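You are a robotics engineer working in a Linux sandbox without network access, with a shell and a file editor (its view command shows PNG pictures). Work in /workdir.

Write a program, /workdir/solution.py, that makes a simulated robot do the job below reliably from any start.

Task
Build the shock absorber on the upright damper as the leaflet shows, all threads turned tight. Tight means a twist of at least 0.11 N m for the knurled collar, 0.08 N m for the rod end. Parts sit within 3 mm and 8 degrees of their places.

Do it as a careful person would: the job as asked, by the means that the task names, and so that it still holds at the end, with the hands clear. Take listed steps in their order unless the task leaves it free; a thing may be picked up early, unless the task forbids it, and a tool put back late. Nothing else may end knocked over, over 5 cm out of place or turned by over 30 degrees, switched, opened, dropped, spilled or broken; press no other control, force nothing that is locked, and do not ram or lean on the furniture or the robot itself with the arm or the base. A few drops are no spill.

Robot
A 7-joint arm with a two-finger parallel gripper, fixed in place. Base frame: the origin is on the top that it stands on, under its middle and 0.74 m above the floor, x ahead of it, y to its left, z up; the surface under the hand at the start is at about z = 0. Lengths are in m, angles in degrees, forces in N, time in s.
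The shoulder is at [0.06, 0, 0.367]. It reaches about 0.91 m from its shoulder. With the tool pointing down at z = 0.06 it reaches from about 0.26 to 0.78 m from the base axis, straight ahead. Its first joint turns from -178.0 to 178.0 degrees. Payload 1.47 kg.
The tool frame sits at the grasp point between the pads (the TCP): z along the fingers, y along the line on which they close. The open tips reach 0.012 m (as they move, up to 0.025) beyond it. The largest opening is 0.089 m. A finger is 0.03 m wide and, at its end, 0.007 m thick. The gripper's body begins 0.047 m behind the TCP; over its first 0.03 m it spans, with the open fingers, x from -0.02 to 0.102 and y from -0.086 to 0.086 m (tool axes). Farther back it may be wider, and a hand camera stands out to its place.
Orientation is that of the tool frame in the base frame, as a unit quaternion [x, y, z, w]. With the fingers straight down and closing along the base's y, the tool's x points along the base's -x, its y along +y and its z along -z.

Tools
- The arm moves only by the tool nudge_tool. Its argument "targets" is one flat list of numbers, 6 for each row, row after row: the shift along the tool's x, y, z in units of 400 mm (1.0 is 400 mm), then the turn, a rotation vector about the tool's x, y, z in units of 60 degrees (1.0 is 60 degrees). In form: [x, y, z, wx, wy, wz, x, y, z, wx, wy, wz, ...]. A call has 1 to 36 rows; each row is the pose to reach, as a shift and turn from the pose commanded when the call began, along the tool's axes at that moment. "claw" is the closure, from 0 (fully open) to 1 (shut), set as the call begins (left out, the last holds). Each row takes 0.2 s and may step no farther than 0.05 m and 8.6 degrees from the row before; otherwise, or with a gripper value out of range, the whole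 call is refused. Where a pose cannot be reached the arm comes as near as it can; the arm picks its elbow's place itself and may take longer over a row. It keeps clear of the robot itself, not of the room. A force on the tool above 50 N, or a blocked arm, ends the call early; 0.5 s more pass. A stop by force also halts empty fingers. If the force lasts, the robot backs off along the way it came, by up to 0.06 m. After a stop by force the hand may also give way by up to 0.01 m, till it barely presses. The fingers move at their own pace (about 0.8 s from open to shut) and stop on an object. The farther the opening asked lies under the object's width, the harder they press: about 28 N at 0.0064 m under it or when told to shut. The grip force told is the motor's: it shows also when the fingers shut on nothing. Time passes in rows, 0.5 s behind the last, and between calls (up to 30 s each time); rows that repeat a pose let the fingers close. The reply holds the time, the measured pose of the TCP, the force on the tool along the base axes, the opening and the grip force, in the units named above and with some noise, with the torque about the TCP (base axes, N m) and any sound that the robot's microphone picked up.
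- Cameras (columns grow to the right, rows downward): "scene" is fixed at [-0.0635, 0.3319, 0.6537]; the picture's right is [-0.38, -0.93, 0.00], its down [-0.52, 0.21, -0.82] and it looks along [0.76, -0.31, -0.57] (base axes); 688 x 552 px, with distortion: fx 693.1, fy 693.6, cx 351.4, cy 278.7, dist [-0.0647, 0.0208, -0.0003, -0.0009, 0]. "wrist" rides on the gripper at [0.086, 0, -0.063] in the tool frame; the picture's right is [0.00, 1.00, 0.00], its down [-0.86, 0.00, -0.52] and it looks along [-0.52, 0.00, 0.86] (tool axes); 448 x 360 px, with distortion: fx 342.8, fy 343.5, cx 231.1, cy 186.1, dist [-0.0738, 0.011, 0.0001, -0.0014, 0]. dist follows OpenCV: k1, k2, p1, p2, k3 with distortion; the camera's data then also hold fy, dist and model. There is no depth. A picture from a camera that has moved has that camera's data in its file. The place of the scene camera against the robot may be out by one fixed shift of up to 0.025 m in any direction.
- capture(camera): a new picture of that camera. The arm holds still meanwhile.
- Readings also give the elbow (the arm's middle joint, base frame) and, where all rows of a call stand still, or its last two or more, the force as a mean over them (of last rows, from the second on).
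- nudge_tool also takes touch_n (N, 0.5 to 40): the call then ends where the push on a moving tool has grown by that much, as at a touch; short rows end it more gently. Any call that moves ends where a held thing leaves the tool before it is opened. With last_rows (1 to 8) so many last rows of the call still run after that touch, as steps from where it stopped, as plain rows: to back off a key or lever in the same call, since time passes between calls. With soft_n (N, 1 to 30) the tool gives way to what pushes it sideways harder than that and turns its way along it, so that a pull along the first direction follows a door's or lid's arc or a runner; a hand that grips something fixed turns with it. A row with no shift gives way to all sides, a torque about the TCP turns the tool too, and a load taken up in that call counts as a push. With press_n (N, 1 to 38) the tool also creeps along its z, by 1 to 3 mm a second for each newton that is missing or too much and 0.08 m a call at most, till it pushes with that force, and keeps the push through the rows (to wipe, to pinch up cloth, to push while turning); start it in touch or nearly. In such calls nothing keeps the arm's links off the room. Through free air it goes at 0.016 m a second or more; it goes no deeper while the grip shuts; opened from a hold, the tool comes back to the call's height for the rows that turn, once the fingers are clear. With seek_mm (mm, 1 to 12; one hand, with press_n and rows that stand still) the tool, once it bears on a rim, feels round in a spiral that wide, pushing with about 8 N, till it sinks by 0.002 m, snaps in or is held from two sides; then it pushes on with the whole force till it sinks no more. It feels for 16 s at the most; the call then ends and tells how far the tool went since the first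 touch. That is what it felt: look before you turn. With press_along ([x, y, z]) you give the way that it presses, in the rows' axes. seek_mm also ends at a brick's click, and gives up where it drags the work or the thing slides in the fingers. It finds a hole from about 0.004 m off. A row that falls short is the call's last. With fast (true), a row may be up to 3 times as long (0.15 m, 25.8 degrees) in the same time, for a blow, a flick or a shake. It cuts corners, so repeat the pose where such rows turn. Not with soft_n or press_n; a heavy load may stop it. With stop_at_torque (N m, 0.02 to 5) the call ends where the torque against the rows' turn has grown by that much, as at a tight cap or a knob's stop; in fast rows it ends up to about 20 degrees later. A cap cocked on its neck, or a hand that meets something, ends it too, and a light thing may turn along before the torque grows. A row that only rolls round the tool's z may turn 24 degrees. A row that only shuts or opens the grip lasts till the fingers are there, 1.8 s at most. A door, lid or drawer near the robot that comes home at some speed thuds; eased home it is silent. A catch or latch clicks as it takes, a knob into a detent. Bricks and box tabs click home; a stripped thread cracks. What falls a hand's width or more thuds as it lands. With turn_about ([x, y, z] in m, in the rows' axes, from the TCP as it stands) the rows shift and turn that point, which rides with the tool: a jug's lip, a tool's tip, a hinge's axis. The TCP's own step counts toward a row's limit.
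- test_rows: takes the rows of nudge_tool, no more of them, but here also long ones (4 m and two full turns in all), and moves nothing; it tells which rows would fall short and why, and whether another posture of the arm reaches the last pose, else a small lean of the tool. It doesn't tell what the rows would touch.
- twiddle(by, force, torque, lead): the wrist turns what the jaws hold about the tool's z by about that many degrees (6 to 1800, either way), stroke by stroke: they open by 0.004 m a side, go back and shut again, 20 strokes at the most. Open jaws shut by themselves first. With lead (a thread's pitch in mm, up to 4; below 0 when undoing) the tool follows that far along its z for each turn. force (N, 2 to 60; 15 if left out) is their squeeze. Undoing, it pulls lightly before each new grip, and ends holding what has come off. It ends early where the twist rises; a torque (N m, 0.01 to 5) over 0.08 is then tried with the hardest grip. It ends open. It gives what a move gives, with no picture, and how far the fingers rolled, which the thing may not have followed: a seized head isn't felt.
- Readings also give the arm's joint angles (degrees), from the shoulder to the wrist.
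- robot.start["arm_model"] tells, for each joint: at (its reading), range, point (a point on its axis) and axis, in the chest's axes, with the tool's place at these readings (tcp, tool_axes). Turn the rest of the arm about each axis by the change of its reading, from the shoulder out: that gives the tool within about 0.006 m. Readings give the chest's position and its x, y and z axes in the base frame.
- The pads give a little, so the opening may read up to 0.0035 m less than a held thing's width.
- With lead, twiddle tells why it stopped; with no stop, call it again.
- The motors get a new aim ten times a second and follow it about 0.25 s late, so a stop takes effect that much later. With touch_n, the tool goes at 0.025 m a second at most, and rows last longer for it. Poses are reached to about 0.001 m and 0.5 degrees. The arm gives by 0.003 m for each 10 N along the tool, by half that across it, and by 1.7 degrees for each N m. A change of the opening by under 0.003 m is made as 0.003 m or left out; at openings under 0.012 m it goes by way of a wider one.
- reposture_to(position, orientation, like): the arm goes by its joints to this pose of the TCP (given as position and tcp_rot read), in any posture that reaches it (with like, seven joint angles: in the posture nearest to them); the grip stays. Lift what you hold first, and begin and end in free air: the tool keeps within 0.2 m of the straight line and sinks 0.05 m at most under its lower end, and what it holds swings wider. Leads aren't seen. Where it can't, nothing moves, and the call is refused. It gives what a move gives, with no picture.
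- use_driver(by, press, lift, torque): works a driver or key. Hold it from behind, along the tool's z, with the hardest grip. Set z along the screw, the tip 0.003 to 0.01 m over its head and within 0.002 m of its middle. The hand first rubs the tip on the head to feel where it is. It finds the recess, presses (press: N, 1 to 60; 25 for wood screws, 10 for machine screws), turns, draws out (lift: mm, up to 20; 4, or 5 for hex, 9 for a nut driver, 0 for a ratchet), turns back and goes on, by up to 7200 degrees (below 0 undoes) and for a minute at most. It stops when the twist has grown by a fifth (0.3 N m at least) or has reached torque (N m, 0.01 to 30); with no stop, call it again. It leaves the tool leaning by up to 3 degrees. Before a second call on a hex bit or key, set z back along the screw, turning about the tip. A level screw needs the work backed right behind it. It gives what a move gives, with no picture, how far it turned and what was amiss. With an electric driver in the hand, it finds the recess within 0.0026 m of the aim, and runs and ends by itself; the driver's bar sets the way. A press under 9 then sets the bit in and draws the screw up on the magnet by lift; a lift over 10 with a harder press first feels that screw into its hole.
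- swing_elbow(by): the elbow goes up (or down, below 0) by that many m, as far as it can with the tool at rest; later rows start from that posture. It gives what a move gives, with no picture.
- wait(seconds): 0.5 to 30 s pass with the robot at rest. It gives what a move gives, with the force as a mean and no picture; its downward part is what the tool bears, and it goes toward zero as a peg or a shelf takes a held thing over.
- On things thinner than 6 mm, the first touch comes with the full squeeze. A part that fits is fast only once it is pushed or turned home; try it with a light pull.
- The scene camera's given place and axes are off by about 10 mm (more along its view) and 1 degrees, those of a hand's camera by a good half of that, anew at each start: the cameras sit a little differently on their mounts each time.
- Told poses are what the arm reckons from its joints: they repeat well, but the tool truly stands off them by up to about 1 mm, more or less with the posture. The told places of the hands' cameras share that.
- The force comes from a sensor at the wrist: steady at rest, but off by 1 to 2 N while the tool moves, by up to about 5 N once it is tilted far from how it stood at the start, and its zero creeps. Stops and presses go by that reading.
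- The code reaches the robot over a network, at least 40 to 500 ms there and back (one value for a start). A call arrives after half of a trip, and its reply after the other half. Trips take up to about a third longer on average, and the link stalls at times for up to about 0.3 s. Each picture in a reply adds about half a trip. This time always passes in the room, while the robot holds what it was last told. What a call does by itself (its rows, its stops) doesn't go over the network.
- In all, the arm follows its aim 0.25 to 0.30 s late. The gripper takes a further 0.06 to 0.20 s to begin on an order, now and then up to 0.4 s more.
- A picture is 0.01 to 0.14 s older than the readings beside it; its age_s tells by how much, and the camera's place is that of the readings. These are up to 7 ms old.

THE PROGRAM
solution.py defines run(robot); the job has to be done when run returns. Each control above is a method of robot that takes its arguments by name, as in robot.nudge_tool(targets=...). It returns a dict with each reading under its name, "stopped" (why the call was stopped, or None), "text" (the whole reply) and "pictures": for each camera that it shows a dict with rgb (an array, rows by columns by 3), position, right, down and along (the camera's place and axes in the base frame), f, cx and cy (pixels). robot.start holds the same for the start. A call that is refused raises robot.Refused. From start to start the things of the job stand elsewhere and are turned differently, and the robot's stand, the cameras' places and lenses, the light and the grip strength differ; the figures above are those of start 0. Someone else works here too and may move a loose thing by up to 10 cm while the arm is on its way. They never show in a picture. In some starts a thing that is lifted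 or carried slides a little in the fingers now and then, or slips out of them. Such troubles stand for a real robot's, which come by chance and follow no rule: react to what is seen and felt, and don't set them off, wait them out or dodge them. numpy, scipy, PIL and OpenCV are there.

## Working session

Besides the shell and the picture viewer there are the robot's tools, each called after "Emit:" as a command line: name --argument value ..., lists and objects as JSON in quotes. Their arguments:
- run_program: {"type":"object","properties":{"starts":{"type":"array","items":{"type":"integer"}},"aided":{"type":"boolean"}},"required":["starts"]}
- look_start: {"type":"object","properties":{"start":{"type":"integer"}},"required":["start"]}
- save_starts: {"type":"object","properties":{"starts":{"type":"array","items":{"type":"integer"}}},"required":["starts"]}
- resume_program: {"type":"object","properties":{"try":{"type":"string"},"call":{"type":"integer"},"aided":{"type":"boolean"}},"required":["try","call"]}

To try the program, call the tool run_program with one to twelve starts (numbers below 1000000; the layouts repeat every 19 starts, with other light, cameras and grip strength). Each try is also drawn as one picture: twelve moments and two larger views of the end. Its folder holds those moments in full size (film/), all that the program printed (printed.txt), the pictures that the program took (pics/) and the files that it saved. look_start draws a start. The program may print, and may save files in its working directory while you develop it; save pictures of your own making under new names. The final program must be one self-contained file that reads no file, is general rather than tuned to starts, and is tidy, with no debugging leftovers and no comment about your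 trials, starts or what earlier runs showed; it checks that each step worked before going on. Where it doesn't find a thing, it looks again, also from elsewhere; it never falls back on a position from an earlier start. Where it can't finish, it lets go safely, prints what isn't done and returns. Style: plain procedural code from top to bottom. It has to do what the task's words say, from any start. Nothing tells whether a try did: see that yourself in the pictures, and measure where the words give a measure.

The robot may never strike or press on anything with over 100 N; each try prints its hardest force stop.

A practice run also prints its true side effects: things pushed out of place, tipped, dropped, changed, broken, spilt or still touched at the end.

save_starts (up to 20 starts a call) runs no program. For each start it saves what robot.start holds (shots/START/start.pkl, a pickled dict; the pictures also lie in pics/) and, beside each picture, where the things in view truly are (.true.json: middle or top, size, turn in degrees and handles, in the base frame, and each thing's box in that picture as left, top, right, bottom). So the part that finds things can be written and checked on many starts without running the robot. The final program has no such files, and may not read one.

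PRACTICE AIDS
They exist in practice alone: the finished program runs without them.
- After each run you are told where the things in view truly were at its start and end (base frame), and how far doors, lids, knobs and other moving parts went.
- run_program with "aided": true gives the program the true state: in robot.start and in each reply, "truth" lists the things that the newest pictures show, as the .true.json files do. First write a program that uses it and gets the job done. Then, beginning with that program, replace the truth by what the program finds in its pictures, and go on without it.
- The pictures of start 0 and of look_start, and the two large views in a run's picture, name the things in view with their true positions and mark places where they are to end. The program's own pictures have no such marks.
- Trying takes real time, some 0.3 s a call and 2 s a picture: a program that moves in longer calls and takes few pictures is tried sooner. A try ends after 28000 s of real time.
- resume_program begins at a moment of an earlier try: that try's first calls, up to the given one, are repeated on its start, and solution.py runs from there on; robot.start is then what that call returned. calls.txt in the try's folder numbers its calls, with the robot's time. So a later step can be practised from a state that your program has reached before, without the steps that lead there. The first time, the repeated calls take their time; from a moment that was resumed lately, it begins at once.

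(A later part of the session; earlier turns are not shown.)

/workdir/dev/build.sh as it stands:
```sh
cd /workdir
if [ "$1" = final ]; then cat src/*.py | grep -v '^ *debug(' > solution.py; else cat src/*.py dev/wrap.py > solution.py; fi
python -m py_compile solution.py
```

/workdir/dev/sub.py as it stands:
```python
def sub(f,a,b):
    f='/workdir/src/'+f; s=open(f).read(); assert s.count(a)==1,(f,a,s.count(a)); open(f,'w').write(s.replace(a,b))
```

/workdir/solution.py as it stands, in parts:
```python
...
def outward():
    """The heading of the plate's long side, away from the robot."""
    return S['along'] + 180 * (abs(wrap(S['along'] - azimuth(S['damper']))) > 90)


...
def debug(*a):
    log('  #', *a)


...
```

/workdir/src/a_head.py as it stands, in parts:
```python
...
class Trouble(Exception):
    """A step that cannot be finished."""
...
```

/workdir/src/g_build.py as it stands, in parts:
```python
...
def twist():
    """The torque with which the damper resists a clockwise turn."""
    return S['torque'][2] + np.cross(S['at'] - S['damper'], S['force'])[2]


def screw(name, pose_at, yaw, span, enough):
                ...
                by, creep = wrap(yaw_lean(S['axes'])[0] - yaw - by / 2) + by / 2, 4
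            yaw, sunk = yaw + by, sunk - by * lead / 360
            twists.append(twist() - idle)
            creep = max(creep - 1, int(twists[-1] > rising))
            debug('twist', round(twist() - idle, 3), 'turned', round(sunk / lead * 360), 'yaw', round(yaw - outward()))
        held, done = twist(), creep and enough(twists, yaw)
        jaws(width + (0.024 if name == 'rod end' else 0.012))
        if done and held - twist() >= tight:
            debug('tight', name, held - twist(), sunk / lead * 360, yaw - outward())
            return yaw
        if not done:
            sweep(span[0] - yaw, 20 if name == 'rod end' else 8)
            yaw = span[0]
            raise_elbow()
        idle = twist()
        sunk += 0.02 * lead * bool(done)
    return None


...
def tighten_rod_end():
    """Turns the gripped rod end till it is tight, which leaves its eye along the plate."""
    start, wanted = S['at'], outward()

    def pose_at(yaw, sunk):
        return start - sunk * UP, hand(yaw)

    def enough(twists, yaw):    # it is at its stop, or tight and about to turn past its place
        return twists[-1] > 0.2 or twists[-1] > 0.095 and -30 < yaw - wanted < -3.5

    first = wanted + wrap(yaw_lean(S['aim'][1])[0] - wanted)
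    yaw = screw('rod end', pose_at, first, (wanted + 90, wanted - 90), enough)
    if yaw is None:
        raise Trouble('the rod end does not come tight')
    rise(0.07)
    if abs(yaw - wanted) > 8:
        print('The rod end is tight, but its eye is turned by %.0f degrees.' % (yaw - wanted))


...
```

Emit:
run_program --starts '[1059,1060,1061,1062,1063,1064,1065,1066,1067,1068,1069,1070]' --aided true

```text
start 1059: the program ran to its end; ended at 889 s after 391 calls; force stops 0; side effects: none; picture: runs/060_start1059/film.png
truly, at the start (base frame, m): short spring middle [0.364, -0.353, 0.011], turned 107.0 degrees; spring divider middle [0.214, -0.226, 0.005], turned -49.0 degrees; bump stop middle [0.294, -0.168, 0.007], turned -19.0 degrees; long spring middle [0.376, -0.241, 0.024], turned 147.0 degrees; spring cup middle [0.298, -0.329, 0.006], turned 96.0 degrees; knurled collar middle [0.337, -0.117, 0.005], turned 22.0 degrees; rod end middle [0.479, -0.254, 0.006], turned -147.0 degrees; leaflet middle [0.176, -0.41, 0.133], turned 134.0 degrees
truly, at the end (base frame, m): short spring middle [0.314, -0.272, 0.052], turned 114.0 degrees; spring divider middle [0.315, -0.272, 0.065], turned -36.0 degrees; bump stop middle [0.315, -0.273, 0.088], turned -25.0 degrees; long spring middle [0.314, -0.272, 0.09], turned 113.0 degrees; spring cup middle [0.315, -0.272, 0.116], turned 86.0 degrees; knurled collar middle [0.315, -0.272, 0.037], turned -1.0 degrees; rod end middle [0.315, -0.272, 0.138], turned 134.0 degrees; leaflet middle [0.176, -0.41, 0.133], turned 134.0 degrees
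The shock absorber is built.

start 1060: the program ran to its end; ended at 879 s after 423 calls; force stops 0; side effects: none; picture: runs/060_start1060/film.png
truly, at the start (base frame, m): short spring middle [0.611, -0.468, 0.011], turned 16.0 degrees; spring divider middle [0.356, -0.254, 0.005], turned 118.0 degrees; bump stop middle [0.391, -0.181, 0.007], turned -51.0 degrees; long spring middle [0.382, -0.445, 0.024], turned -30.0 degrees; spring cup middle [0.467, -0.256, 0.006], turned -143.0 degrees; knurled collar middle [0.239, -0.247, 0.005], turned 54.0 degrees; rod end middle [0.163, -0.196, 0.006], turned -58.0 degrees
truly, at the end (base frame, m): short spring middle [0.315, -0.343, 0.052], turned 3.0 degrees; spring divider middle [0.315, -0.343, 0.065], turned 123.0 degrees; bump stop middle [0.315, -0.343, 0.088], turned -67.0 degrees; long spring middle [0.315, -0.343, 0.09], turned -21.0 degrees; spring cup middle [0.315, -0.343, 0.116], turned -155.0 degrees; knurled collar middle [0.315, -0.343, 0.037], turned 92.0 degrees; rod end middle [0.315, -0.343, 0.138], turned -43.0 degrees; leaflet middle [0.156, -0.473, 0.133], turned 135.0 degrees
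The shock absorber is built.

start 1061: the program ran to its end; ended at 810 s after 412 calls; force stops 0; side effects: none; picture: runs/060_start1061/film.png
truly, at the start (base frame, m): short spring middle [0.549, 0.007, 0.011], turned 93.0 degrees; spring divider middle [0.44, 0.069, 0.005], turned 37.0 degrees; bump stop middle [0.608, 0.016, 0.007], turned 126.0 degrees; long spring middle [0.392, 0.016, 0.024], turned -169.0 degrees; spring cup middle [0.616, 0.066, 0.006], turned 57.0 degrees; knurled collar middle [0.31, 0.067, 0.005], turned 4.0 degrees; rod end middle [0.429, 0.161, 0.006], turned 176.0 degrees
truly, at the end (base frame, m): short spring middle [0.465, -0.02, 0.052], turned 94.0 degrees; spring divider middle [0.465, -0.02, 0.065], turned -15.0 degrees; bump stop middle [0.465, -0.02, 0.088], turned 74.0 degrees; long spring middle [0.464, -0.02, 0.09], turned 179.0 degrees; spring cup middle [0.465, -0.02, 0.116], turned 49.0 degrees; knurled collar middle [0.465, -0.02, 0.037], turned -13.0 degrees; rod end middle [0.465, -0.02, 0.138], turned 180.0 degrees; leaflet middle [0.365, -0.179, 0.133], turned 180.0 degrees
The shock absorber is built.

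start 1062: the program ran to its end; ended at 795 s after 371 calls; force stops 0; side effects: none; picture: runs/060_start1062/film.png
truly, at the start (base frame, m): short spring middle [0.431, 0.414, 0.011], turned 75.0 degrees; spring divider middle [0.356, 0.241, 0.005], turned -135.0 degrees; bump stop middle [0.599, 0.316, 0.007], turned -125.0 degrees; long spring middle [0.349, 0.415, 0.024], turned -153.0 degrees; spring cup middle [0.503, 0.487, 0.006], turned 42.0 degrees; knurled collar middle [0.272, 0.226, 0.005], turned -53.0 degrees; rod end middle [0.563, 0.423, 0.006], turned 130.0 degrees; leaflet middle [0.429, 0.107, 0.133], turned -130.0 degrees
truly, at the end (base frame, m): short spring middle [0.413, 0.315, 0.052], turned 71.0 degrees; spring divider middle [0.414, 0.315, 0.065], turned -97.0 degrees; bump stop middle [0.414, 0.315, 0.088], turned -153.0 degrees; long spring middle [0.414, 0.314, 0.09], turned -162.0 degrees; spring cup middle [0.414, 0.315, 0.116], turned 40.0 degrees; knurled collar middle [0.414, 0.315, 0.037], turned -58.0 degrees; rod end middle [0.414, 0.315, 0.138], turned 47.0 degrees; leaflet middle [0.429, 0.107, 0.133], turned -130.0 degrees
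The shock absorber is built.

start 1063: the program ran to its end; ended at 768 s after 371 calls; force stops 0; side effects: none; picture: runs/060_start1063/film.png
truly, at the start (base frame, m): short spring middle [0.189, -0.268, 0.011], turned -166.0 degrees; spring divider middle [0.245, -0.434, 0.005], turned 100.0 degrees; bump stop middle [0.421, -0.277, 0.007], turned -30.0 degrees; long spring middle [0.24, -0.234, 0.024], turned 94.0 degrees; spring cup middle [0.311, -0.25, 0.006], turned -28.0 degrees; knurled collar middle [0.33, -0.43, 0.005], turned -72.0 degrees; rod end middle [0.33, -0.195, 0.006], turned -50.0 degrees; leaflet middle [0.086, -0.473, 0.133], turned 135.0 degrees
truly, at the end (base frame, m): short spring middle [0.244, -0.343, 0.052], turned -108.0 degrees; spring divider middle [0.244, -0.343, 0.065], turned 11.0 degrees; bump stop middle [0.244, -0.343, 0.088], turned -37.0 degrees; long spring middle [0.244, -0.343, 0.09], turned 101.0 degrees; spring cup middle [0.244, -0.343, 0.116], turned 1.0 degrees; knurled collar middle [0.244, -0.343, 0.037], turned -60.0 degrees; rod end middle [0.244, -0.343, 0.138], turned -45.0 degrees; leaflet middle [0.086, -0.473, 0.133], turned 135.0 degrees
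The shock absorber is built.

start 1064: the program ran to its end; ended at 910 s after 422 calls; force stops 0; side effects: none; picture: runs/060_start1064/film.png
truly, at the start (base frame, m): short spring middle [0.599, -0.086, 0.011], turned 87.0 degrees; spring divider middle [0.511, 0.08, 0.005], turned -142.0 degrees; bump stop middle [0.387, 0.057, 0.007], turned 68.0 degrees; long spring middle [0.672, 0.147, 0.024], turned 160.0 degrees; spring cup middle [0.676, 0.072, 0.006], turned 105.0 degrees; knurled collar middle [0.582, 0.12, 0.005], turned -11.0 degrees; rod end middle [0.456, 0.036, 0.006], turned -103.0 degrees
truly, at the end (base frame, m): short spring middle [0.565, -0.019, 0.052], turned 16.0 degrees; spring divider middle [0.565, -0.019, 0.065], turned -153.0 degrees; bump stop middle [0.565, -0.02, 0.088], turned 57.0 degrees; long spring middle [0.565, -0.019, 0.09], turned 138.0 degrees; spring cup middle [0.565, -0.02, 0.116], turned 99.0 degrees; knurled collar middle [0.565, -0.02, 0.037], turned -10.0 degrees; rod end middle [0.565, -0.02, 0.138], turned -4.0 degrees; leaflet middle [0.531, -0.219, 0.133], turned -180.0 degrees
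The shock absorber is built.

start 1065: the program ran to its end; ended at 881 s after 394 calls; force stops 0; side effects: none; picture: runs/060_start1065/film.png
truly, at the start (base frame, m): short spring middle [0.351, 0.485, 0.011], turned 167.0 degrees; spring divider middle [0.335, 0.292, 0.005], turned -108.0 degrees; bump stop middle [0.418, 0.459, 0.007], turned -56.0 degrees; long spring middle [0.323, 0.416, 0.024], turned 158.0 degrees; spring cup middle [0.289, 0.508, 0.006], turned -48.0 degrees; knurled collar middle [0.528, 0.557, 0.005], turned -14.0 degrees; rod end middle [0.475, 0.483, 0.006], turned 24.0 degrees
truly, at the end (base frame, m): short spring middle [0.414, 0.385, 0.052], turned 148.0 degrees; spring divider middle [0.413, 0.385, 0.065], turned -80.0 degrees; bump stop middle [0.414, 0.386, 0.088], turned -113.0 degrees; long spring middle [0.413, 0.385, 0.09], turned 154.0 degrees; spring cup middle [0.414, 0.385, 0.116], turned -68.0 degrees; knurled collar middle [0.414, 0.385, 0.037], turned -22.0 degrees; rod end middle [0.414, 0.385, 0.138], turned 46.0 degrees; leaflet middle [0.542, 0.232, 0.133], turned -135.0 degrees
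The shock absorber is built.

start 1066: the program ran to its end; ended at 768 s after 384 calls; force stops 0; side effects: none; picture: runs/060_start1066/film.png
truly, at the start (base frame, m): short spring middle [0.571, 0.017, 0.011], turned 80.0 degrees; spring divider middle [0.493, 0.07, 0.005], turned 119.0 degrees; bump stop middle [0.232, 0.126, 0.007], turned -116.0 degrees; long spring middle [0.309, 0.093, 0.024], turned -126.0 degrees; spring cup middle [0.736, 0.02, 0.006], turned -125.0 degrees; knurled collar middle [0.297, -0.068, 0.005], turned 161.0 degrees; rod end middle [0.468, -0.083, 0.006], turned 129.0 degrees
truly, at the end (base frame, m): short spring middle [0.416, -0.02, 0.052], turned 72.0 degrees; spring divider middle [0.415, -0.02, 0.065], turned 108.0 degrees; bump stop middle [0.415, -0.02, 0.088], turned -159.0 degrees; long spring middle [0.415, -0.019, 0.09], turned -147.0 degrees; spring cup middle [0.415, -0.02, 0.116], turned -128.0 degrees; knurled collar middle [0.415, -0.02, 0.037], turned 177.0 degrees; rod end middle [0.415, -0.02, 0.138], turned 180.0 degrees; leaflet middle [0.395, -0.224, 0.133], turned -180.0 degrees
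The shock absorber is built.

start 1067: the program ran to its end; ended at 856 s after 384 calls; force stops 0; side effects: none; picture: runs/060_start1067/film.png
truly, at the start (base frame, m): short spring middle [0.413, 0.375, 0.011], turned 116.0 degrees; spring divider middle [0.302, 0.055, 0.005], turned -100.0 degrees; bump stop middle [0.571, 0.379, 0.007], turned -56.0 degrees; long spring middle [0.481, 0.306, 0.024], turned 85.0 degrees; spring cup middle [0.326, 0.265, 0.006], turned 80.0 degrees; knurled collar middle [0.384, 0.162, 0.005], turned -24.0 degrees; rod end middle [0.296, 0.196, 0.006], turned -121.0 degrees
truly, at the end (base frame, m): short spring middle [0.413, 0.244, 0.052], turned 118.0 degrees; spring divider middle [0.413, 0.244, 0.065], turned -63.0 degrees; bump stop middle [0.414, 0.244, 0.088], turned -49.0 degrees; long spring middle [0.413, 0.244, 0.09], turned 94.0 degrees; spring cup middle [0.414, 0.244, 0.116], turned 84.0 degrees; knurled collar middle [0.414, 0.244, 0.037], turned -16.0 degrees; rod end middle [0.414, 0.244, 0.138], turned 44.0 degrees; leaflet middle [0.544, 0.086, 0.133], turned -135.0 degrees
The shock absorber is built.

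start 1068: the program ran to its end; ended at 952 s after 429 calls; force stops 0; side effects: none; picture: runs/060_start1068/film.png
truly, at the start (base frame, m): short spring middle [0.293, -0.343, 0.011], turned -76.0 degrees; spring divider middle [0.137, -0.196, 0.005], turned 22.0 degrees; bump stop middle [0.3, -0.219, 0.007], turned 43.0 degrees; long spring middle [0.35, -0.197, 0.024], turned 136.0 degrees; spring cup middle [0.202, -0.159, 0.006], turned 147.0 degrees; knurled collar middle [0.227, -0.078, 0.005], turned 98.0 degrees; rod end middle [0.432, -0.199, 0.006], turned -32.0 degrees; leaflet middle [0.159, -0.445, 0.133], turned 138.0 degrees
truly, at the end (base frame, m): short spring middle [0.244, -0.272, 0.052], turned -58.0 degrees; spring divider middle [0.244, -0.272, 0.065], turned 45.0 degrees; bump stop middle [0.244, -0.272, 0.088], turned -11.0 degrees; long spring middle [0.244, -0.272, 0.09], turned 124.0 degrees; spring cup middle [0.244, -0.272, 0.116], turned 142.0 degrees; knurled collar middle [0.244, -0.272, 0.037], turned 92.0 degrees; rod end middle [0.244, -0.272, 0.138], turned -45.0 degrees; leaflet middle [0.159, -0.445, 0.133], turned 138.0 degrees
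The shock absorber is built.

start 1069: the program ran to its end; ended at 771 s after 396 calls; force stops 0; side effects: none; picture: runs/060_start1069/film.png
truly, at the start (base frame, m): short spring middle [0.514, -0.245, 0.011], turned 143.0 degrees; spring divider middle [0.279, -0.193, 0.005], turned -124.0 degrees; bump stop middle [0.458, -0.415, 0.007], turned -55.0 degrees; long spring middle [0.451, -0.347, 0.024], turned -39.0 degrees; spring cup middle [0.497, -0.522, 0.006], turned 110.0 degrees; knurled collar middle [0.589, -0.356, 0.005], turned -142.0 degrees; rod end middle [0.464, -0.09, 0.006], turned 122.0 degrees
truly, at the end (base frame, m): short spring middle [0.386, -0.272, 0.052], turned 123.0 degrees; spring divider middle [0.386, -0.273, 0.065], turned -107.0 degrees; bump stop middle [0.386, -0.273, 0.088], turned -53.0 degrees; long spring middle [0.386, -0.272, 0.09], turned -41.0 degrees; spring cup middle [0.386, -0.272, 0.116], turned 119.0 degrees; knurled collar middle [0.385, -0.272, 0.037], turned -142.0 degrees; rod end middle [0.385, -0.272, 0.138], turned -44.0 degrees; leaflet middle [0.227, -0.402, 0.133], turned 135.0 degrees
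The shock absorber is built.

start 1070: the program ran to its end; ended at 965 s after 383 calls; force stops 0; side effects: none; picture: runs/060_start1070/film.png
truly, at the start (base frame, m): short spring middle [0.262, 0.502, 0.011], turned -75.0 degrees; spring divider middle [0.159, 0.201, 0.005], turned 81.0 degrees; bump stop middle [0.438, 0.362, 0.007], turned -123.0 degrees; long spring middle [0.328, 0.453, 0.024], turned -171.0 degrees; spring cup middle [0.432, 0.538, 0.006], turned 42.0 degrees; knurled collar middle [0.186, 0.4, 0.005], turned 27.0 degrees; rod end middle [0.252, 0.267, 0.006], turned -104.0 degrees; leaflet middle [0.499, 0.216, 0.133], turned -137.0 degrees
truly, at the end (base frame, m): short spring middle [0.344, 0.315, 0.052], turned -95.0 degrees; spring divider middle [0.343, 0.315, 0.065], turned 113.0 degrees; bump stop middle [0.343, 0.315, 0.088], turned -122.0 degrees; long spring middle [0.344, 0.315, 0.09], turned 176.0 degrees; spring cup middle [0.343, 0.315, 0.116], turned 32.0 degrees; knurled collar middle [0.343, 0.315, 0.037], turned 1.0 degrees; rod end middle [0.343, 0.315, 0.138], turned -135.0 degrees; leaflet middle [0.499, 0.216, 0.133], turned -137.0 degrees
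The shock absorber is built.
```

```bash
cd /workdir; python dev/sum.py runs/060_* | grep -v "^    knr" | sed -E 's/ \| (shg|spr|bup|log|spp) -?0\.[0-9]//g; s/\| ! across[^|]*//; s/ \| SLIDE@[^|]*//g' | grep -v "^==" | cut -c1-300; grep -A40 "slide rod end" runs/060_start1064/log.txt | grep "#\|catch\|lower" | head -14 | cut -c1-190; grep "# twist" runs/060_start1064/log.txt | tail -12 | awk '{printf "%s@%s/%s ", $3, $5, $7}'
```

```text
    SLIDE@016 [-0.4 -1.9  1.8] tilt 1 | C 0.342 1455.626 -31.626| SLIDE@026 [-0.1 -3.   1.5] tilt 1| SLIDE@034 [ 0.4 -2.   0.2] tilt 1 | R 0.350 2146.411 -3.165
    C 0.293 1453.935 -29.435 | R 0.260 2144.663 -1.346
    C 0.241 1445.195 -13.354 | R 0.240 2145.310 -2.092
    C 0.215 1444.686 -15.686 | R 0.449 2146.109 -2.928
    C 0.351 1457.988 -32.988 | R 0.280 2144.810 -1.736
    C 0.357 1473.126 92.696 | ! binds | R 0.130 2148.325 -5.371
    C 0.388 1471.302 94.236 | R 0.430 2146.607 -3.681
    C 0.356 1468.369 99.049 | R 0.460 2147.145 -4.080
    C 0.352 1444.486 -18.986| R 0.270 2145.399 -2.220
    SLIDE@018 [ 0.2  0.4 -2.4] tilt 0 | ! slide knurled collar -2.6 | C 0.474 1469.957 87.815 | R 0.319 2145.327 -2.036
    C 0.283 1459.920 -35.920 | R 0.289 2145.757 -2.269
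    C 0.403 1454.034 -30.534 | R 0.479 2146.839 -4.085
  # slide rod end -0.2
c303 t624 nud 1 move<lower<put_on<fit  p [565.9 -23.5 182.3] yl -0.0 0.2 e [0.8 0.4 0.3] F [-0.8, 1.1, -0.3] T [-0.17, -0.11, 0.02] w 0.0099 j [-14  19  11 119  -5  43   1]  
c304 t626 nud 6 move<touch_down<lower<put_on {'touch_n': 3} p [565.6 -24.6 168.2] yl -0.0 0.1 e [ 0.5 -0.7  7.5] F [-0.5, 1.0, 0.8] T [-0.12, -0.12, 0.02] w 0.0099 j [-14  20  11 120  -6  41
  # depth rod end 0.1302
c305 t627 nud 1 move<rise<lower<put_on  p [565.5 -23.8 173.4] yl -0.0 0.2 e [-0.1  0.8  0.2] F [-0.8, 0.8, -0.2] T [-0.11, -0.13, 0.01] w 0.0099 j [-14  20  11 119  -6  42   1]  
c306 t628 nud 1 move<lower<put_on<fit  p [565.6 -18.8 173.6] yl -0.0 0.2 e [0.5 0.6 0.4] F [-0.7, 0.7, -0.5] T [-0.09, -0.11, 0.02] w 0.0099 j [-13  20  11 119  -6  42   2]  
c307 t630 nud 4 move<touch_down<lower<put_on {'touch_n': 3} p [564.7 -19.6 166.3] yl -0.1 0.1 e [-0.4 -0.2  5.6] F [0.3, 0.8, -2.4] T [-0.15, -0.13, 0.01] w 0.0099 j [-13  20  11 120  -6  41
  # depth rod end 0.1283 [-0.4  0.2] True
  # ! binds
c308 t632 nud 4 lower<put_on<fit  p [565.3 -18.9 169.4] yl 0.3 -0.1 e [0.6 0.7 1.1] F [-1.1, 0.6, -0.6] T [-0.09, -0.18, 0.01] w 0.0099 j [-13  20  11 120  -6  41   2]  
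c309 t633 nud 3 move<touch_down<lower<put_on {'touch_n': 3} p [564.7 -19.1 167.9] yl 0.3 -0.1 e [0.  0.5 7.2] F [-0.8, 0.4, -0.3] T [-0.13, -0.14, 0.02] w 0.0099 j [-13  20  11 120  -6  40  
  # depth rod end 0.1298 [-0.4 -0.3] True
c310 t634 nud 3 lower<put_on<fit  p [565.1 -19.6 166.6] yl -0.1 0.3 e [ 0.4 -0.5  1.2] F [-2.9, 0.5, 3.0] T [-0.19, -0.08, 0.01] w 0.0099 j [-13  20  11 120  -6  41   2]  
  # push [-1.8  0.5 -3.3] 0.1286
0.019@1333/-90 0.02@1513/-90 0.021@1693/-90 0.031@1873/-90 0.019@2053/-90 -0.06@2136/7 0.05@2138/5 0.061@2140/3 0.07@2142/1 0.07@2144/-1 0.091@2146/-3 0.111@2148/-5 
```

```bash
cd /workdir; grep -A60 "slide rod end" runs/060_start1064/log.txt | sed -n '13,34p' | sed -E 's/ j \[[^]]*\]//; s/<put_on<fit//' | cut -c1-210; cat dev/t28.py | head -30
```

```text
c310 t634 nud 3 lower  p [565.1 -19.6 166.6] yl -0.1 0.3 e [ 0.4 -0.5  1.2] F [-2.9, 0.5, 3.0] T [-0.19, -0.08, 0.01] w 0.0099  
  # push [-1.8  0.5 -3.3] 0.1286
c311 t635 nud 1 move<lower  p [564.5 -19.2 166.7] yl -0.1 0.2 e [ 0.6  0.1 -0.4] F [-0.3, -0.5, 0.1] T [-0.22, -0.16, 0.01] w 0.0099  
c312 t636 nud 2 move<touch_down<lower<put_on {'touch_n': 3} p [564.7 -19.2 166.8] yl -0.1 0.3 e [0.8 0.1 6.1] F [-1.0, 0.0, 0.4] T [-0.17, -0.13, 0.02] w 0.0099 STOP stopped in row 2: the force on the tool chan
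  # depth rod end 0.1288 [-0.4 -0.2] True
c313 t638 nud 3 lower  p [564.5 -19.3 166.8] yl -0.1 -0.1 e [-0.2 -0.1  2.5] F [-1.1, -0.4, 3.3] T [-0.19, -0.07, 0.01] w 0.0099  
  # push [-0.   1.4 -3.6] 0.1288
c314 t639 nud 1 move<lower  p [564.3 -20.  166.8] yl -0.1 -0.2 e [-0.4 -0.1 -0.5] F [0.6, 1.0, 0.3] T [-0.12, -0.16, 0.01] w 0.0099  
c315 t640 nud 2 move<touch_down<lower<put_on {'touch_n': 3} p [564.3 -20.  166.8] yl -0.1 -0.1 e [-0.4 -0.1  6.1] F [-0.6, 0.8, 0.4] T [-0.09, -0.13, 0.02] w 0.0099 STOP stopped in row 2: the force on the tool 
  # depth rod end 0.1288 [-0.8  0.6] True
c316 t642 nud 3 lower  p [564.8 -19.9 166.8] yl -0.1 -0.3 e [0.5 0.1 2.5] F [-1.9, 0.3, 3.5] T [-0.06, -0.07, 0.01] w 0.0099  
  # push [-0.8  0.7 -3.8] 0.1287
c317 t643 nud 1 move<lower  p [564.3 -20.1 166.8] yl -0.1 -0.3 e [ 0.5  0.3 -0.5] F [-0.2, 1.5, -0.2] T [-0.05, -0.15, 0.01] w 0.0099  
c318 t644 nud 2 move<touch_down<lower<put_on {'touch_n': 3} p [564.3 -20.1 166.8] yl -0.1 -0.3 e [0.5 0.3 6.1] F [-0.2, 1.7, 0.1] T [-0.09, -0.1, 0.01] w 0.0099 STOP stopped in row 2: the force on the tool chan
  # depth rod end 0.1287 [-0.8  0.7] True
c319 t646 nud 3 lower  p [564.5 -20.  166.8] yl 0.5 -0.1 e [0.2 0.1 2.5] F [-0.4, 2.1, 3.3] T [-0.05, -0.13, 0.0] w 0.0099  
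  # push [ 0.7 -1.1 -3.6] 0.1287
c320 t646 nud 1 move<lower  p [564.5 -19.9 166.8] yl 0.5 0.0 e [-0.2 -0.4 -0.5] F [-0.4, 1.1, 0.3] T [-0.08, -0.16, 0.01] w 0.0099  
c321 t648 nud 2 move<touch_down<lower<put_on {'touch_n': 3} p [564.6 -20.  166.8] yl 0.5 0.0 e [-0.1 -0.5  6.1] F [-0.4, 1.0, 0.3] T [-0.13, -0.11, 0.02] w 0.0099 STOP stopped in row 2: the force on the tool ch
  # depth rod end 0.1287 [-0.5  0.6] True
c322 t649 nud 3 lower  p [564.9 -20.1 166.6] yl -0.1 0.3 e [ 0.3 -0.1  2.3] F [-1.9, 1.1, 3.1] T [-0.15, -0.09, 0.01] w 0.0099  
  # push [-0.8 -0.1 -3.4] 0.1286
import glob,re,numpy as np,sys
for d in sorted(x for g in sys.argv[1:] for x in glob.glob('runs/'+g)):
    L=open(d+'/log.txt').read().split('\n')
    k=[i for i,l in enumerate(L) if ' catch_thread' in l]
    if not k: continue
    k=k[0]; V=lambda l,key:np.array(re.search(' '+key+r' \[(.*?)\]',l)[1].replace(',',' ').split(),float)
    td=[l for l in L[:k] if 'touch_down' in l]; dep=[l for l in L[:k] if '# depth rod' in l]
    n=len(dep); tip=V(td[-n],'p')[2]; t=td[-1]
    ramp=[l.split() for l in L[k:] if '# twist' in l and int(l.split()[4])>2100]
    print(d[5:].ljust(14),n,'sink %.1f %.1f %.1f'%tuple(tip-V(x,'p')[2] for x in (t,L[k],L[k+1])),'F',V(t,'F'),V(L[k],'F'),V(L[k+1],'F'),dep[-1].split('[')[1].split(']')[0],'ramp',ramp and ramp[0][6])
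```

```bash
cd /workdir; sh dev/build.sh final; cp solution.py w/solution_final1.py; grep -n "debug\|open(\|pickle\|truth\|import\|print(" solution.py; grep -o "#.*" solution.py | cut -c1-130; awk 'length>120' solution.py; wc -l solution.py; tail -32 solution.py
```

```text
7:import contextlib
8:import itertools
10:import cv2
11:import numpy as np
12:from scipy.optimize import least_squares
13:from scipy.spatial.transform import Rotation
1300:        print('The rod end is tight, but its eye is turned by %.0f degrees.' % (yaw - wanted))
1364:        print('The shock absorber is built.')
1367:        print('Stopped, because %s. Not done: %s.' % (trouble, ', '.join(list(PARTS)[len(S['fitted']):])))
# The parts, in the leaflet's order (m). hue: the direction of its tint against the table's; rings: its
# outline as (height, radius) from its lower end; width: what the jaws close on; tips: how high the
# fingertips hold it; seat: the height of its lower end on the damper, before any turning; gap: the
# opening with which the fingertips press on its top.
# The threads: pitch and depth (m), the twist at which the turning slows down, and the least that counts as tight.
# the rod end's flat eye
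# of the ring on the eye, over its middle
# how far the rod end leans, lying on its eye
# the height of the damper's rod
# half length, half width, top
# of the hand, as it takes a lying part
# of the jaws against a lying part, at a pinch
# yaws to try, from the most natural one
# the turn after which a thread has caught
# what is known so far: readings, aim, camera mount, damper, leaflet, parts
# ---------------------------------------------------------------- the arm and the room around it
# ---------------------------------------------------------------- pictures
# ---------------------------------------------------------------- finding the damper and the leaflet
# 1 where the table meets the white paper, less where it does not
# ---------------------------------------------------------------- finding the parts
# shadows blur the tints of these, but only their own edges are sharp
# the higher levels part it from the edge of a shadow
# then a part may lie on the plate
# ---------------------------------------------------------------- handling the parts
# at last, the place as seen from high up has to do
# else it may lean on the plate
# then its ends are told apart only from the side
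# ---------------------------------------------------------------- building
# it sinks only 2 mm, so its rim first feels how high the rod's tip is
# it binds and would catch late, so it is seated anew
# once the twist rises, it goes on in small steps
# it is at its stop, or the pads slip on it
# it is at its stop, or tight and about to turn past its place
# the shift and turn of the hand's camera against its told place
# the poses of the loose parts
# grips at which the fingers met something
# the rod end has been stood up
# a part has slipped out, and may lie anywhere and any way up
1367 solution.py
             mount=np.zeros(6),    # the shift and turn of the hand's camera against its told place
             places={},            # the poses of the loose parts
             blocked=[],           # grips at which the fingers met something
             stood=False,          # the rod end has been stood up
             dropped=False)        # a part has slipped out, and may lie anywhere and any way up


def withdraw():
    """Puts down what is still held and lifts the hand clear."""
    try:
        if S['held']:
            rise(max(ROD_TIP + 0.02 - held_height(), 0))
            set_down(*standing_place(S['held'], yaw_lean(S['axes'])[1]))
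    except (Trouble, Slipped, S['robot'].Refused):
        pass
    S['held'] = None
    jaws(S['width'] + 0.014)
    rise(max(0.22 - S['at'][2], 0))


def run(robot):
    begin(robot)
    try:
        calibrate(*find_damper())
        survey()
        for name in PARTS:
            fit(name)
            S['fitted'].append(name)
        print('The shock absorber is built.')
    except (Trouble, robot.Refused) as trouble:
        withdraw()
        print('Stopped, because %s. Not done: %s.' % (trouble, ', '.join(list(PARTS)[len(S['fitted']):])))
```

```bash
cd /workdir; cat > /tmp/e.py <<'E'
exec(open('dev/sub.py').read())
sub('g_build.py',"""            debug('tight', name, held - twist(), sunk / lead * 360, yaw - outward())
""","""            debug('tight', name, held - twist(), sunk / lead * 360, yaw - outward())
            print('The %s is tight at %.2f N m.' % (name, held - twist()))
""")
sub('g_build.py',"print('The rod end is tight, but its eye is turned by %.0f degrees.' % (yaw - wanted))","print('Not done: its eye is turned by %.0f degrees against the plate.' % (yaw - wanted))")
sub('g_build.py',"""    if abs(yaw - wanted) > 8:
        print('Not done: its eye is turned by %.0f degrees against the plate.' % (yaw - wanted))
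""","""    if abs(yaw - wanted) > 8:
        raise Trouble("the rod end's eye came tight %.0f degrees off the plate's long side" % abs(yaw - wanted))
""")
sub('a_head.py',"# of the jaws against a lying part, at a pinch","# of the jaws against a lying part, where room is short")
E
python /tmp/e.py; sh dev/build.sh final; cp solution.py w/solution_final1.py; awk 'length>120' solution.py; grep -n "SKEWS =" solution.py
```

```text
39:SKEWS = (-30, -15, 15, 30)                                     # of the jaws against a lying part, where room is short
```

Emit:
run_program --starts '[2000,2001,2002,2003,2004,2005,2006,2007,2008,2009]'

```text
start 2000: the program ran to its end; ended at 779 s after 378 calls; force stops 0; side effects: none; picture: runs/061_start2000/film.png
truly, at the start (base frame, m): short spring middle [0.514, -0.245, 0.011], turned 143.0 degrees; spring divider middle [0.279, -0.193, 0.005], turned -124.0 degrees; bump stop middle [0.458, -0.415, 0.007], turned -55.0 degrees; long spring middle [0.451, -0.347, 0.024], turned -39.0 degrees; spring cup middle [0.497, -0.522, 0.006], turned 110.0 degrees; knurled collar middle [0.589, -0.356, 0.005], turned -142.0 degrees; rod end middle [0.464, -0.09, 0.006], turned 122.0 degrees
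truly, at the end (base frame, m): short spring middle [0.385, -0.272, 0.052], turned 121.0 degrees; spring divider middle [0.385, -0.272, 0.065], turned -107.0 degrees; bump stop middle [0.385, -0.273, 0.088], turned -55.0 degrees; long spring middle [0.385, -0.272, 0.09], turned -42.0 degrees; spring cup middle [0.385, -0.272, 0.116], turned 117.0 degrees; knurled collar middle [0.385, -0.272, 0.037], turned -149.0 degrees; rod end middle [0.385, -0.272, 0.138], turned 134.0 degrees; leaflet middle [0.227, -0.402, 0.133], turned 135.0 degrees
The knurled collar is tight at 0.40 N m.
The rod end is tight at 0.21 N m.
The shock absorber is built.

start 2001: the program ran to its end; ended at 854 s after 385 calls; force stops 0; side effects: none; picture: runs/061_start2001/film.png
truly, at the start (base frame, m): short spring middle [0.262, 0.502, 0.011], turned -75.0 degrees; spring divider middle [0.159, 0.201, 0.005], turned 81.0 degrees; bump stop middle [0.438, 0.362, 0.007], turned -123.0 degrees; long spring middle [0.328, 0.453, 0.024], turned -171.0 degrees; spring cup middle [0.432, 0.538, 0.006], turned 42.0 degrees; knurled collar middle [0.186, 0.4, 0.005], turned 27.0 degrees; rod end middle [0.252, 0.267, 0.006], turned -104.0 degrees
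truly, at the end (base frame, m): short spring middle [0.343, 0.315, 0.052], turned -89.0 degrees; spring divider middle [0.343, 0.315, 0.065], turned 114.0 degrees; bump stop middle [0.343, 0.315, 0.088], turned -121.0 degrees; long spring middle [0.342, 0.315, 0.09], turned 176.0 degrees; spring cup middle [0.343, 0.315, 0.116], turned 32.0 degrees; knurled collar middle [0.343, 0.315, 0.037], turned 0.0 degrees; rod end middle [0.343, 0.315, 0.138], turned -134.0 degrees; leaflet middle [0.499, 0.216, 0.133], turned -137.0 degrees
The knurled collar is tight at 0.44 N m.
The rod end is tight at 0.41 N m.
The shock absorber is built.

start 2002: the program ran to its end; ended at 892 s after 376 calls; force stops 0; side effects: none; picture: runs/061_start2002/film.png
truly, at the start (base frame, m): short spring middle [0.318, 0.342, 0.011], turned 7.0 degrees; spring divider middle [0.315, 0.428, 0.005], turned 163.0 degrees; bump stop middle [0.427, 0.582, 0.007], turned -169.0 degrees; long spring middle [0.395, 0.55, 0.024], turned -111.0 degrees; spring cup middle [0.475, 0.477, 0.006], turned -2.0 degrees; knurled collar middle [0.385, 0.464, 0.005], turned 47.0 degrees; rod end middle [0.455, 0.533, 0.006], turned 93.0 degrees; leaflet middle [0.494, 0.247, 0.133], turned -140.0 degrees
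truly, at the end (base frame, m): short spring middle [0.414, 0.385, 0.052], turned 3.0 degrees; spring divider middle [0.414, 0.385, 0.065], turned 152.0 degrees; bump stop middle [0.414, 0.386, 0.088], turned -154.0 degrees; long spring middle [0.414, 0.385, 0.09], turned -123.0 degrees; spring cup middle [0.414, 0.385, 0.116], turned -26.0 degrees; knurled collar middle [0.414, 0.385, 0.037], turned -10.0 degrees; rod end middle [0.414, 0.385, 0.138], turned 46.0 degrees; leaflet middle [0.494, 0.247, 0.133], turned -140.0 degrees
The knurled collar is tight at 0.34 N m.
The rod end is tight at 0.49 N m.
The shock absorber is built.

start 2003: the program ran to its end; ended at 766 s after 384 calls; force stops 0; side effects: none; picture: runs/061_start2003/film.png
truly, at the start (base frame, m): short spring middle [0.285, -0.197, 0.011], turned -156.0 degrees; spring divider middle [0.321, -0.112, 0.005], turned 16.0 degrees; bump stop middle [0.557, -0.506, 0.007], turned 86.0 degrees; long spring middle [0.483, -0.398, 0.024], turned 119.0 degrees; spring cup middle [0.447, -0.325, 0.006], turned -12.0 degrees; knurled collar middle [0.533, -0.294, 0.005], turned -53.0 degrees; rod end middle [0.401, -0.164, 0.006], turned 22.0 degrees; leaflet middle [0.172, -0.368, 0.133], turned 137.0 degrees
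truly, at the end (base frame, m): short spring middle [0.351, -0.307, 0.052], turned -160.0 degrees; spring divider middle [0.35, -0.307, 0.065], turned -1.0 degrees; bump stop middle [0.35, -0.308, 0.088], turned 63.0 degrees; long spring middle [0.35, -0.307, 0.09], turned 119.0 degrees; spring cup middle [0.35, -0.307, 0.116], turned -27.0 degrees; knurled collar middle [0.35, -0.308, 0.037], turned -60.0 degrees; rod end middle [0.35, -0.308, 0.138], turned -47.0 degrees; leaflet middle [0.172, -0.368, 0.133], turned 137.0 degrees
The knurled collar is tight at 0.34 N m.
The rod end is tight at 0.11 N m.
The shock absorber is built.

start 2004: the program ran to its end; ended at 903 s after 378 calls; force stops 0; side effects: none; picture: runs/061_start2004/film.png
truly, at the start (base frame, m): short spring middle [0.537, 0.54, 0.011], turned 61.0 degrees; spring divider middle [0.286, 0.506, 0.005], turned -109.0 degrees; bump stop middle [0.355, 0.556, 0.007], turned 131.0 degrees; long spring middle [0.328, 0.292, 0.024], turned -68.0 degrees; spring cup middle [0.25, 0.345, 0.006], turned -74.0 degrees; knurled collar middle [0.513, 0.447, 0.005], turned 156.0 degrees; rod end middle [0.443, 0.502, 0.006], turned 120.0 degrees; leaflet middle [0.544, 0.227, 0.133], turned -135.0 degrees
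truly, at the end (base frame, m): short spring middle [0.413, 0.386, 0.052], turned 64.0 degrees; spring divider middle [0.413, 0.385, 0.065], turned -128.0 degrees; bump stop middle [0.414, 0.386, 0.088], turned 114.0 degrees; long spring middle [0.413, 0.385, 0.09], turned -63.0 degrees; spring cup middle [0.414, 0.385, 0.116], turned -91.0 degrees; knurled collar middle [0.414, 0.385, 0.037], turned 150.0 degrees; rod end middle [0.414, 0.385, 0.138], turned 42.0 degrees; leaflet middle [0.544, 0.227, 0.133], turned -135.0 degrees
The knurled collar is tight at 0.31 N m.
The rod end is tight at 0.11 N m.
The shock absorber is built.

start 2005: the program ran to its end; ended at 809 s after 386 calls; force stops 0; side effects: none; picture: runs/061_start2005/film.png
truly, at the start (base frame, m): short spring middle [0.791, -0.077, 0.011], turned 163.0 degrees; spring divider middle [0.419, 0.042, 0.005], turned -120.0 degrees; bump stop middle [0.402, -0.027, 0.007], turned 149.0 degrees; long spring middle [0.614, 0.03, 0.024], turned -128.0 degrees; spring cup middle [0.693, -0.04, 0.006], turned 44.0 degrees; knurled collar middle [0.483, 0.058, 0.005], turned -22.0 degrees; rod end middle [0.728, 0.082, 0.006], turned 12.0 degrees; leaflet middle [0.51, -0.219, 0.133], turned 180.0 degrees
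truly, at the end (base frame, m): short spring middle [0.514, -0.02, 0.052], turned 164.0 degrees; spring divider middle [0.515, -0.02, 0.065], turned -129.0 degrees; bump stop middle [0.515, -0.02, 0.088], turned 173.0 degrees; long spring middle [0.514, -0.019, 0.09], turned -130.0 degrees; spring cup middle [0.515, -0.02, 0.116], turned 49.0 degrees; knurled collar middle [0.515, -0.02, 0.037], turned -71.0 degrees; rod end middle [0.515, -0.02, 0.138], turned -179.0 degrees; leaflet middle [0.51, -0.219, 0.133], turned 180.0 degrees
The knurled collar is tight at 0.46 N m.
The rod end is tight at 0.39 N m.
The shock absorber is built.

start 2006: the program ran to its end; ended at 764 s after 363 calls; force stops 0; side effects: none; picture: runs/061_start2006/film.png
truly, at the start (base frame, m): short spring middle [0.602, 0.241, 0.011], turned 72.0 degrees; spring divider middle [0.275, 0.173, 0.005], turned 122.0 degrees; bump stop middle [0.548, 0.157, 0.007], turned 111.0 degrees; long spring middle [0.599, 0.164, 0.024], turned -169.0 degrees; spring cup middle [0.703, 0.194, 0.006], turned 130.0 degrees; knurled collar middle [0.468, 0.21, 0.005], turned -72.0 degrees; rod end middle [0.681, 0.07, 0.006], turned -109.0 degrees; leaflet middle [0.4, -0.121, 0.133], turned -180.0 degrees
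truly, at the end (base frame, m): short spring middle [0.465, 0.08, 0.052], turned 45.0 degrees; spring divider middle [0.465, 0.081, 0.065], turned 84.0 degrees; bump stop middle [0.465, 0.08, 0.088], turned 94.0 degrees; long spring middle [0.466, 0.08, 0.09], turned 168.0 degrees; spring cup middle [0.465, 0.08, 0.116], turned 114.0 degrees; knurled collar middle [0.465, 0.08, 0.037], turned -104.0 degrees; rod end middle [0.465, 0.08, 0.138], turned -178.0 degrees; leaflet middle [0.4, -0.121, 0.133], turned -180.0 degrees
The knurled collar is tight at 0.38 N m.
The rod end is tight at 0.48 N m.
The shock absorber is built.

start 2007: the program ran to its end; ended at 811 s after 377 calls; force stops 0; side effects: none; picture: runs/061_start2007/film.png
truly, at the start (base frame, m): short spring middle [-0.004, -0.36, 0.011], turned -154.0 degrees; spring divider middle [0.128, -0.369, 0.005], turned -87.0 degrees; bump stop middle [0.101, -0.473, 0.007], turned 108.0 degrees; long spring middle [0.168, -0.449, 0.024], turned -106.0 degrees; spring cup middle [0.023, -0.659, 0.006], turned -130.0 degrees; knurled collar middle [0.036, -0.56, 0.005], turned -129.0 degrees; rod end middle [-0.005, -0.212, 0.006], turned -82.0 degrees
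truly, at the end (base frame, m): short spring middle [0.03, -0.464, 0.052], turned -108.0 degrees; spring divider middle [0.03, -0.465, 0.065], turned -110.0 degrees; bump stop middle [0.03, -0.465, 0.088], turned -10.0 degrees; long spring middle [0.03, -0.464, 0.09], turned -120.0 degrees; spring cup middle [0.03, -0.465, 0.116], turned -127.0 degrees; knurled collar middle [0.03, -0.465, 0.037], turned -128.0 degrees; rod end middle [0.03, -0.465, 0.138], turned 90.0 degrees; leaflet middle [-0.174, -0.445, 0.133], turned 90.0 degrees
The knurled collar is tight at 0.46 N m.
The rod end is tight at 0.39 N m.
The shock absorber is built.

start 2008: the program ran to its end; ended at 848 s after 450 calls; force stops 0; side effects: none; picture: runs/061_start2008/film.png
truly, at the start (base frame, m): short spring middle [0.509, 0.407, 0.011], turned 145.0 degrees; spring divider middle [0.316, 0.334, 0.005], turned 127.0 degrees; bump stop middle [0.418, 0.385, 0.007], turned -103.0 degrees; long spring middle [0.224, 0.336, 0.024], turned 6.0 degrees; spring cup middle [0.481, 0.454, 0.006], turned -133.0 degrees; knurled collar middle [0.277, 0.261, 0.005], turned -116.0 degrees; rod end middle [0.345, 0.421, 0.006], turned -107.0 degrees; leaflet middle [0.508, 0.121, 0.133], turned -135.0 degrees
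truly, at the end (base frame, m): short spring middle [0.378, 0.279, 0.052], turned 151.0 degrees; spring divider middle [0.378, 0.279, 0.065], turned 169.0 degrees; bump stop middle [0.379, 0.279, 0.088], turned -110.0 degrees; long spring middle [0.378, 0.279, 0.09], turned -13.0 degrees; spring cup middle [0.378, 0.279, 0.116], turned -135.0 degrees; knurled collar middle [0.378, 0.279, 0.037], turned -121.0 degrees; rod end middle [0.378, 0.279, 0.138], turned -135.0 degrees; leaflet middle [0.508, 0.121, 0.133], turned -135.0 degrees
The knurled collar is tight at 0.40 N m.
The rod end is tight at 0.37 N m.
The shock absorber is built.

start 2009: the program ran to its end; ended at 773 s after 392 calls; force stops 0; side effects: none; picture: runs/061_start2009/film.png
truly, at the start (base frame, m): short spring middle [0.364, -0.353, 0.011], turned 107.0 degrees; spring divider middle [0.214, -0.226, 0.005], turned -49.0 degrees; bump stop middle [0.294, -0.168, 0.007], turned -19.0 degrees; long spring middle [0.376, -0.241, 0.024], turned 147.0 degrees; spring cup middle [0.298, -0.329, 0.006], turned 96.0 degrees; knurled collar middle [0.337, -0.117, 0.005], turned 22.0 degrees; rod end middle [0.479, -0.254, 0.006], turned -147.0 degrees; leaflet middle [0.176, -0.41, 0.133], turned 134.0 degrees
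truly, at the end (base frame, m): short spring middle [0.314, -0.272, 0.052], turned 115.0 degrees; spring divider middle [0.314, -0.272, 0.065], turned -37.0 degrees; bump stop middle [0.315, -0.273, 0.088], turned -26.0 degrees; long spring middle [0.315, -0.272, 0.09], turned 111.0 degrees; spring cup middle [0.315, -0.272, 0.116], turned 89.0 degrees; knurled collar middle [0.315, -0.272, 0.037], turned 1.0 degrees; rod end middle [0.315, -0.272, 0.138], turned -45.0 degrees; leaflet middle [0.176, -0.41, 0.133], turned 134.0 degrees
The knurled collar is tight at 0.38 N m.
The rod end is tight at 0.46 N m.
The shock absorber is built.
```

```bash
cd /workdir; tail -3 runs/061_start2003/calls.txt | cut -c1-300; sh dev/build.sh
```

```text
382 763.2 s nudge_tool
383 764.8 s nudge_tool
384 765.8 s nudge_tool
```

Emit:
run_program --starts '[2003,2004]' --aided true

```text
start 2003: the program ran to its end; ended at 745 s after 365 calls; force stops 0; side effects: none; picture: runs/062_start2003/film.png
truly, at the start (base frame, m): short spring middle [0.285, -0.197, 0.011], turned -156.0 degrees; spring divider middle [0.321, -0.112, 0.005], turned 16.0 degrees; bump stop middle [0.557, -0.506, 0.007], turned 86.0 degrees; long spring middle [0.483, -0.398, 0.024], turned 119.0 degrees; spring cup middle [0.447, -0.325, 0.006], turned -12.0 degrees; knurled collar middle [0.533, -0.294, 0.005], turned -53.0 degrees; rod end middle [0.401, -0.164, 0.006], turned 22.0 degrees; leaflet middle [0.172, -0.368, 0.133], turned 137.0 degrees
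truly, at the end (base frame, m): short spring middle [0.35, -0.308, 0.052], turned -156.0 degrees; spring divider middle [0.35, -0.308, 0.065], turned -4.0 degrees; bump stop middle [0.35, -0.308, 0.088], turned 87.0 degrees; long spring middle [0.35, -0.308, 0.09], turned 120.0 degrees; spring cup middle [0.35, -0.308, 0.116], turned -16.0 degrees; knurled collar middle [0.35, -0.308, 0.037], turned -63.0 degrees; rod end middle [0.35, -0.308, 0.138], turned -44.0 degrees; leaflet middle [0.172, -0.368, 0.133], turned 137.0 degrees
The knurled collar is tight at 0.39 N m.
The rod end is tight at 0.43 N m.
The shock absorber is built.

start 2004: the program ran to its end; ended at 884 s after 378 calls; force stops 0; side effects: none; picture: runs/062_start2004/film.png
truly, at the start (base frame, m): short spring middle [0.537, 0.54, 0.011], turned 61.0 degrees; spring divider middle [0.286, 0.506, 0.005], turned -109.0 degrees; bump stop middle [0.355, 0.556, 0.007], turned 131.0 degrees; long spring middle [0.328, 0.292, 0.024], turned -68.0 degrees; spring cup middle [0.25, 0.345, 0.006], turned -74.0 degrees; knurled collar middle [0.513, 0.447, 0.005], turned 156.0 degrees; rod end middle [0.443, 0.502, 0.006], turned 120.0 degrees; leaflet middle [0.544, 0.227, 0.133], turned -135.0 degrees
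truly, at the end (base frame, m): short spring middle [0.413, 0.385, 0.052], turned 62.0 degrees; spring divider middle [0.414, 0.385, 0.065], turned -129.0 degrees; bump stop middle [0.413, 0.386, 0.088], turned 114.0 degrees; long spring middle [0.414, 0.385, 0.09], turned -90.0 degrees; spring cup middle [0.414, 0.385, 0.116], turned -89.0 degrees; knurled collar middle [0.414, 0.385, 0.037], turned 144.0 degrees; rod end middle [0.414, 0.385, 0.138], turned 46.0 degrees; leaflet middle [0.544, 0.227, 0.133], turned -135.0 degrees
The knurled collar is tight at 0.38 N m.
The rod end is tight at 0.38 N m.
The shock absorber is built.
```

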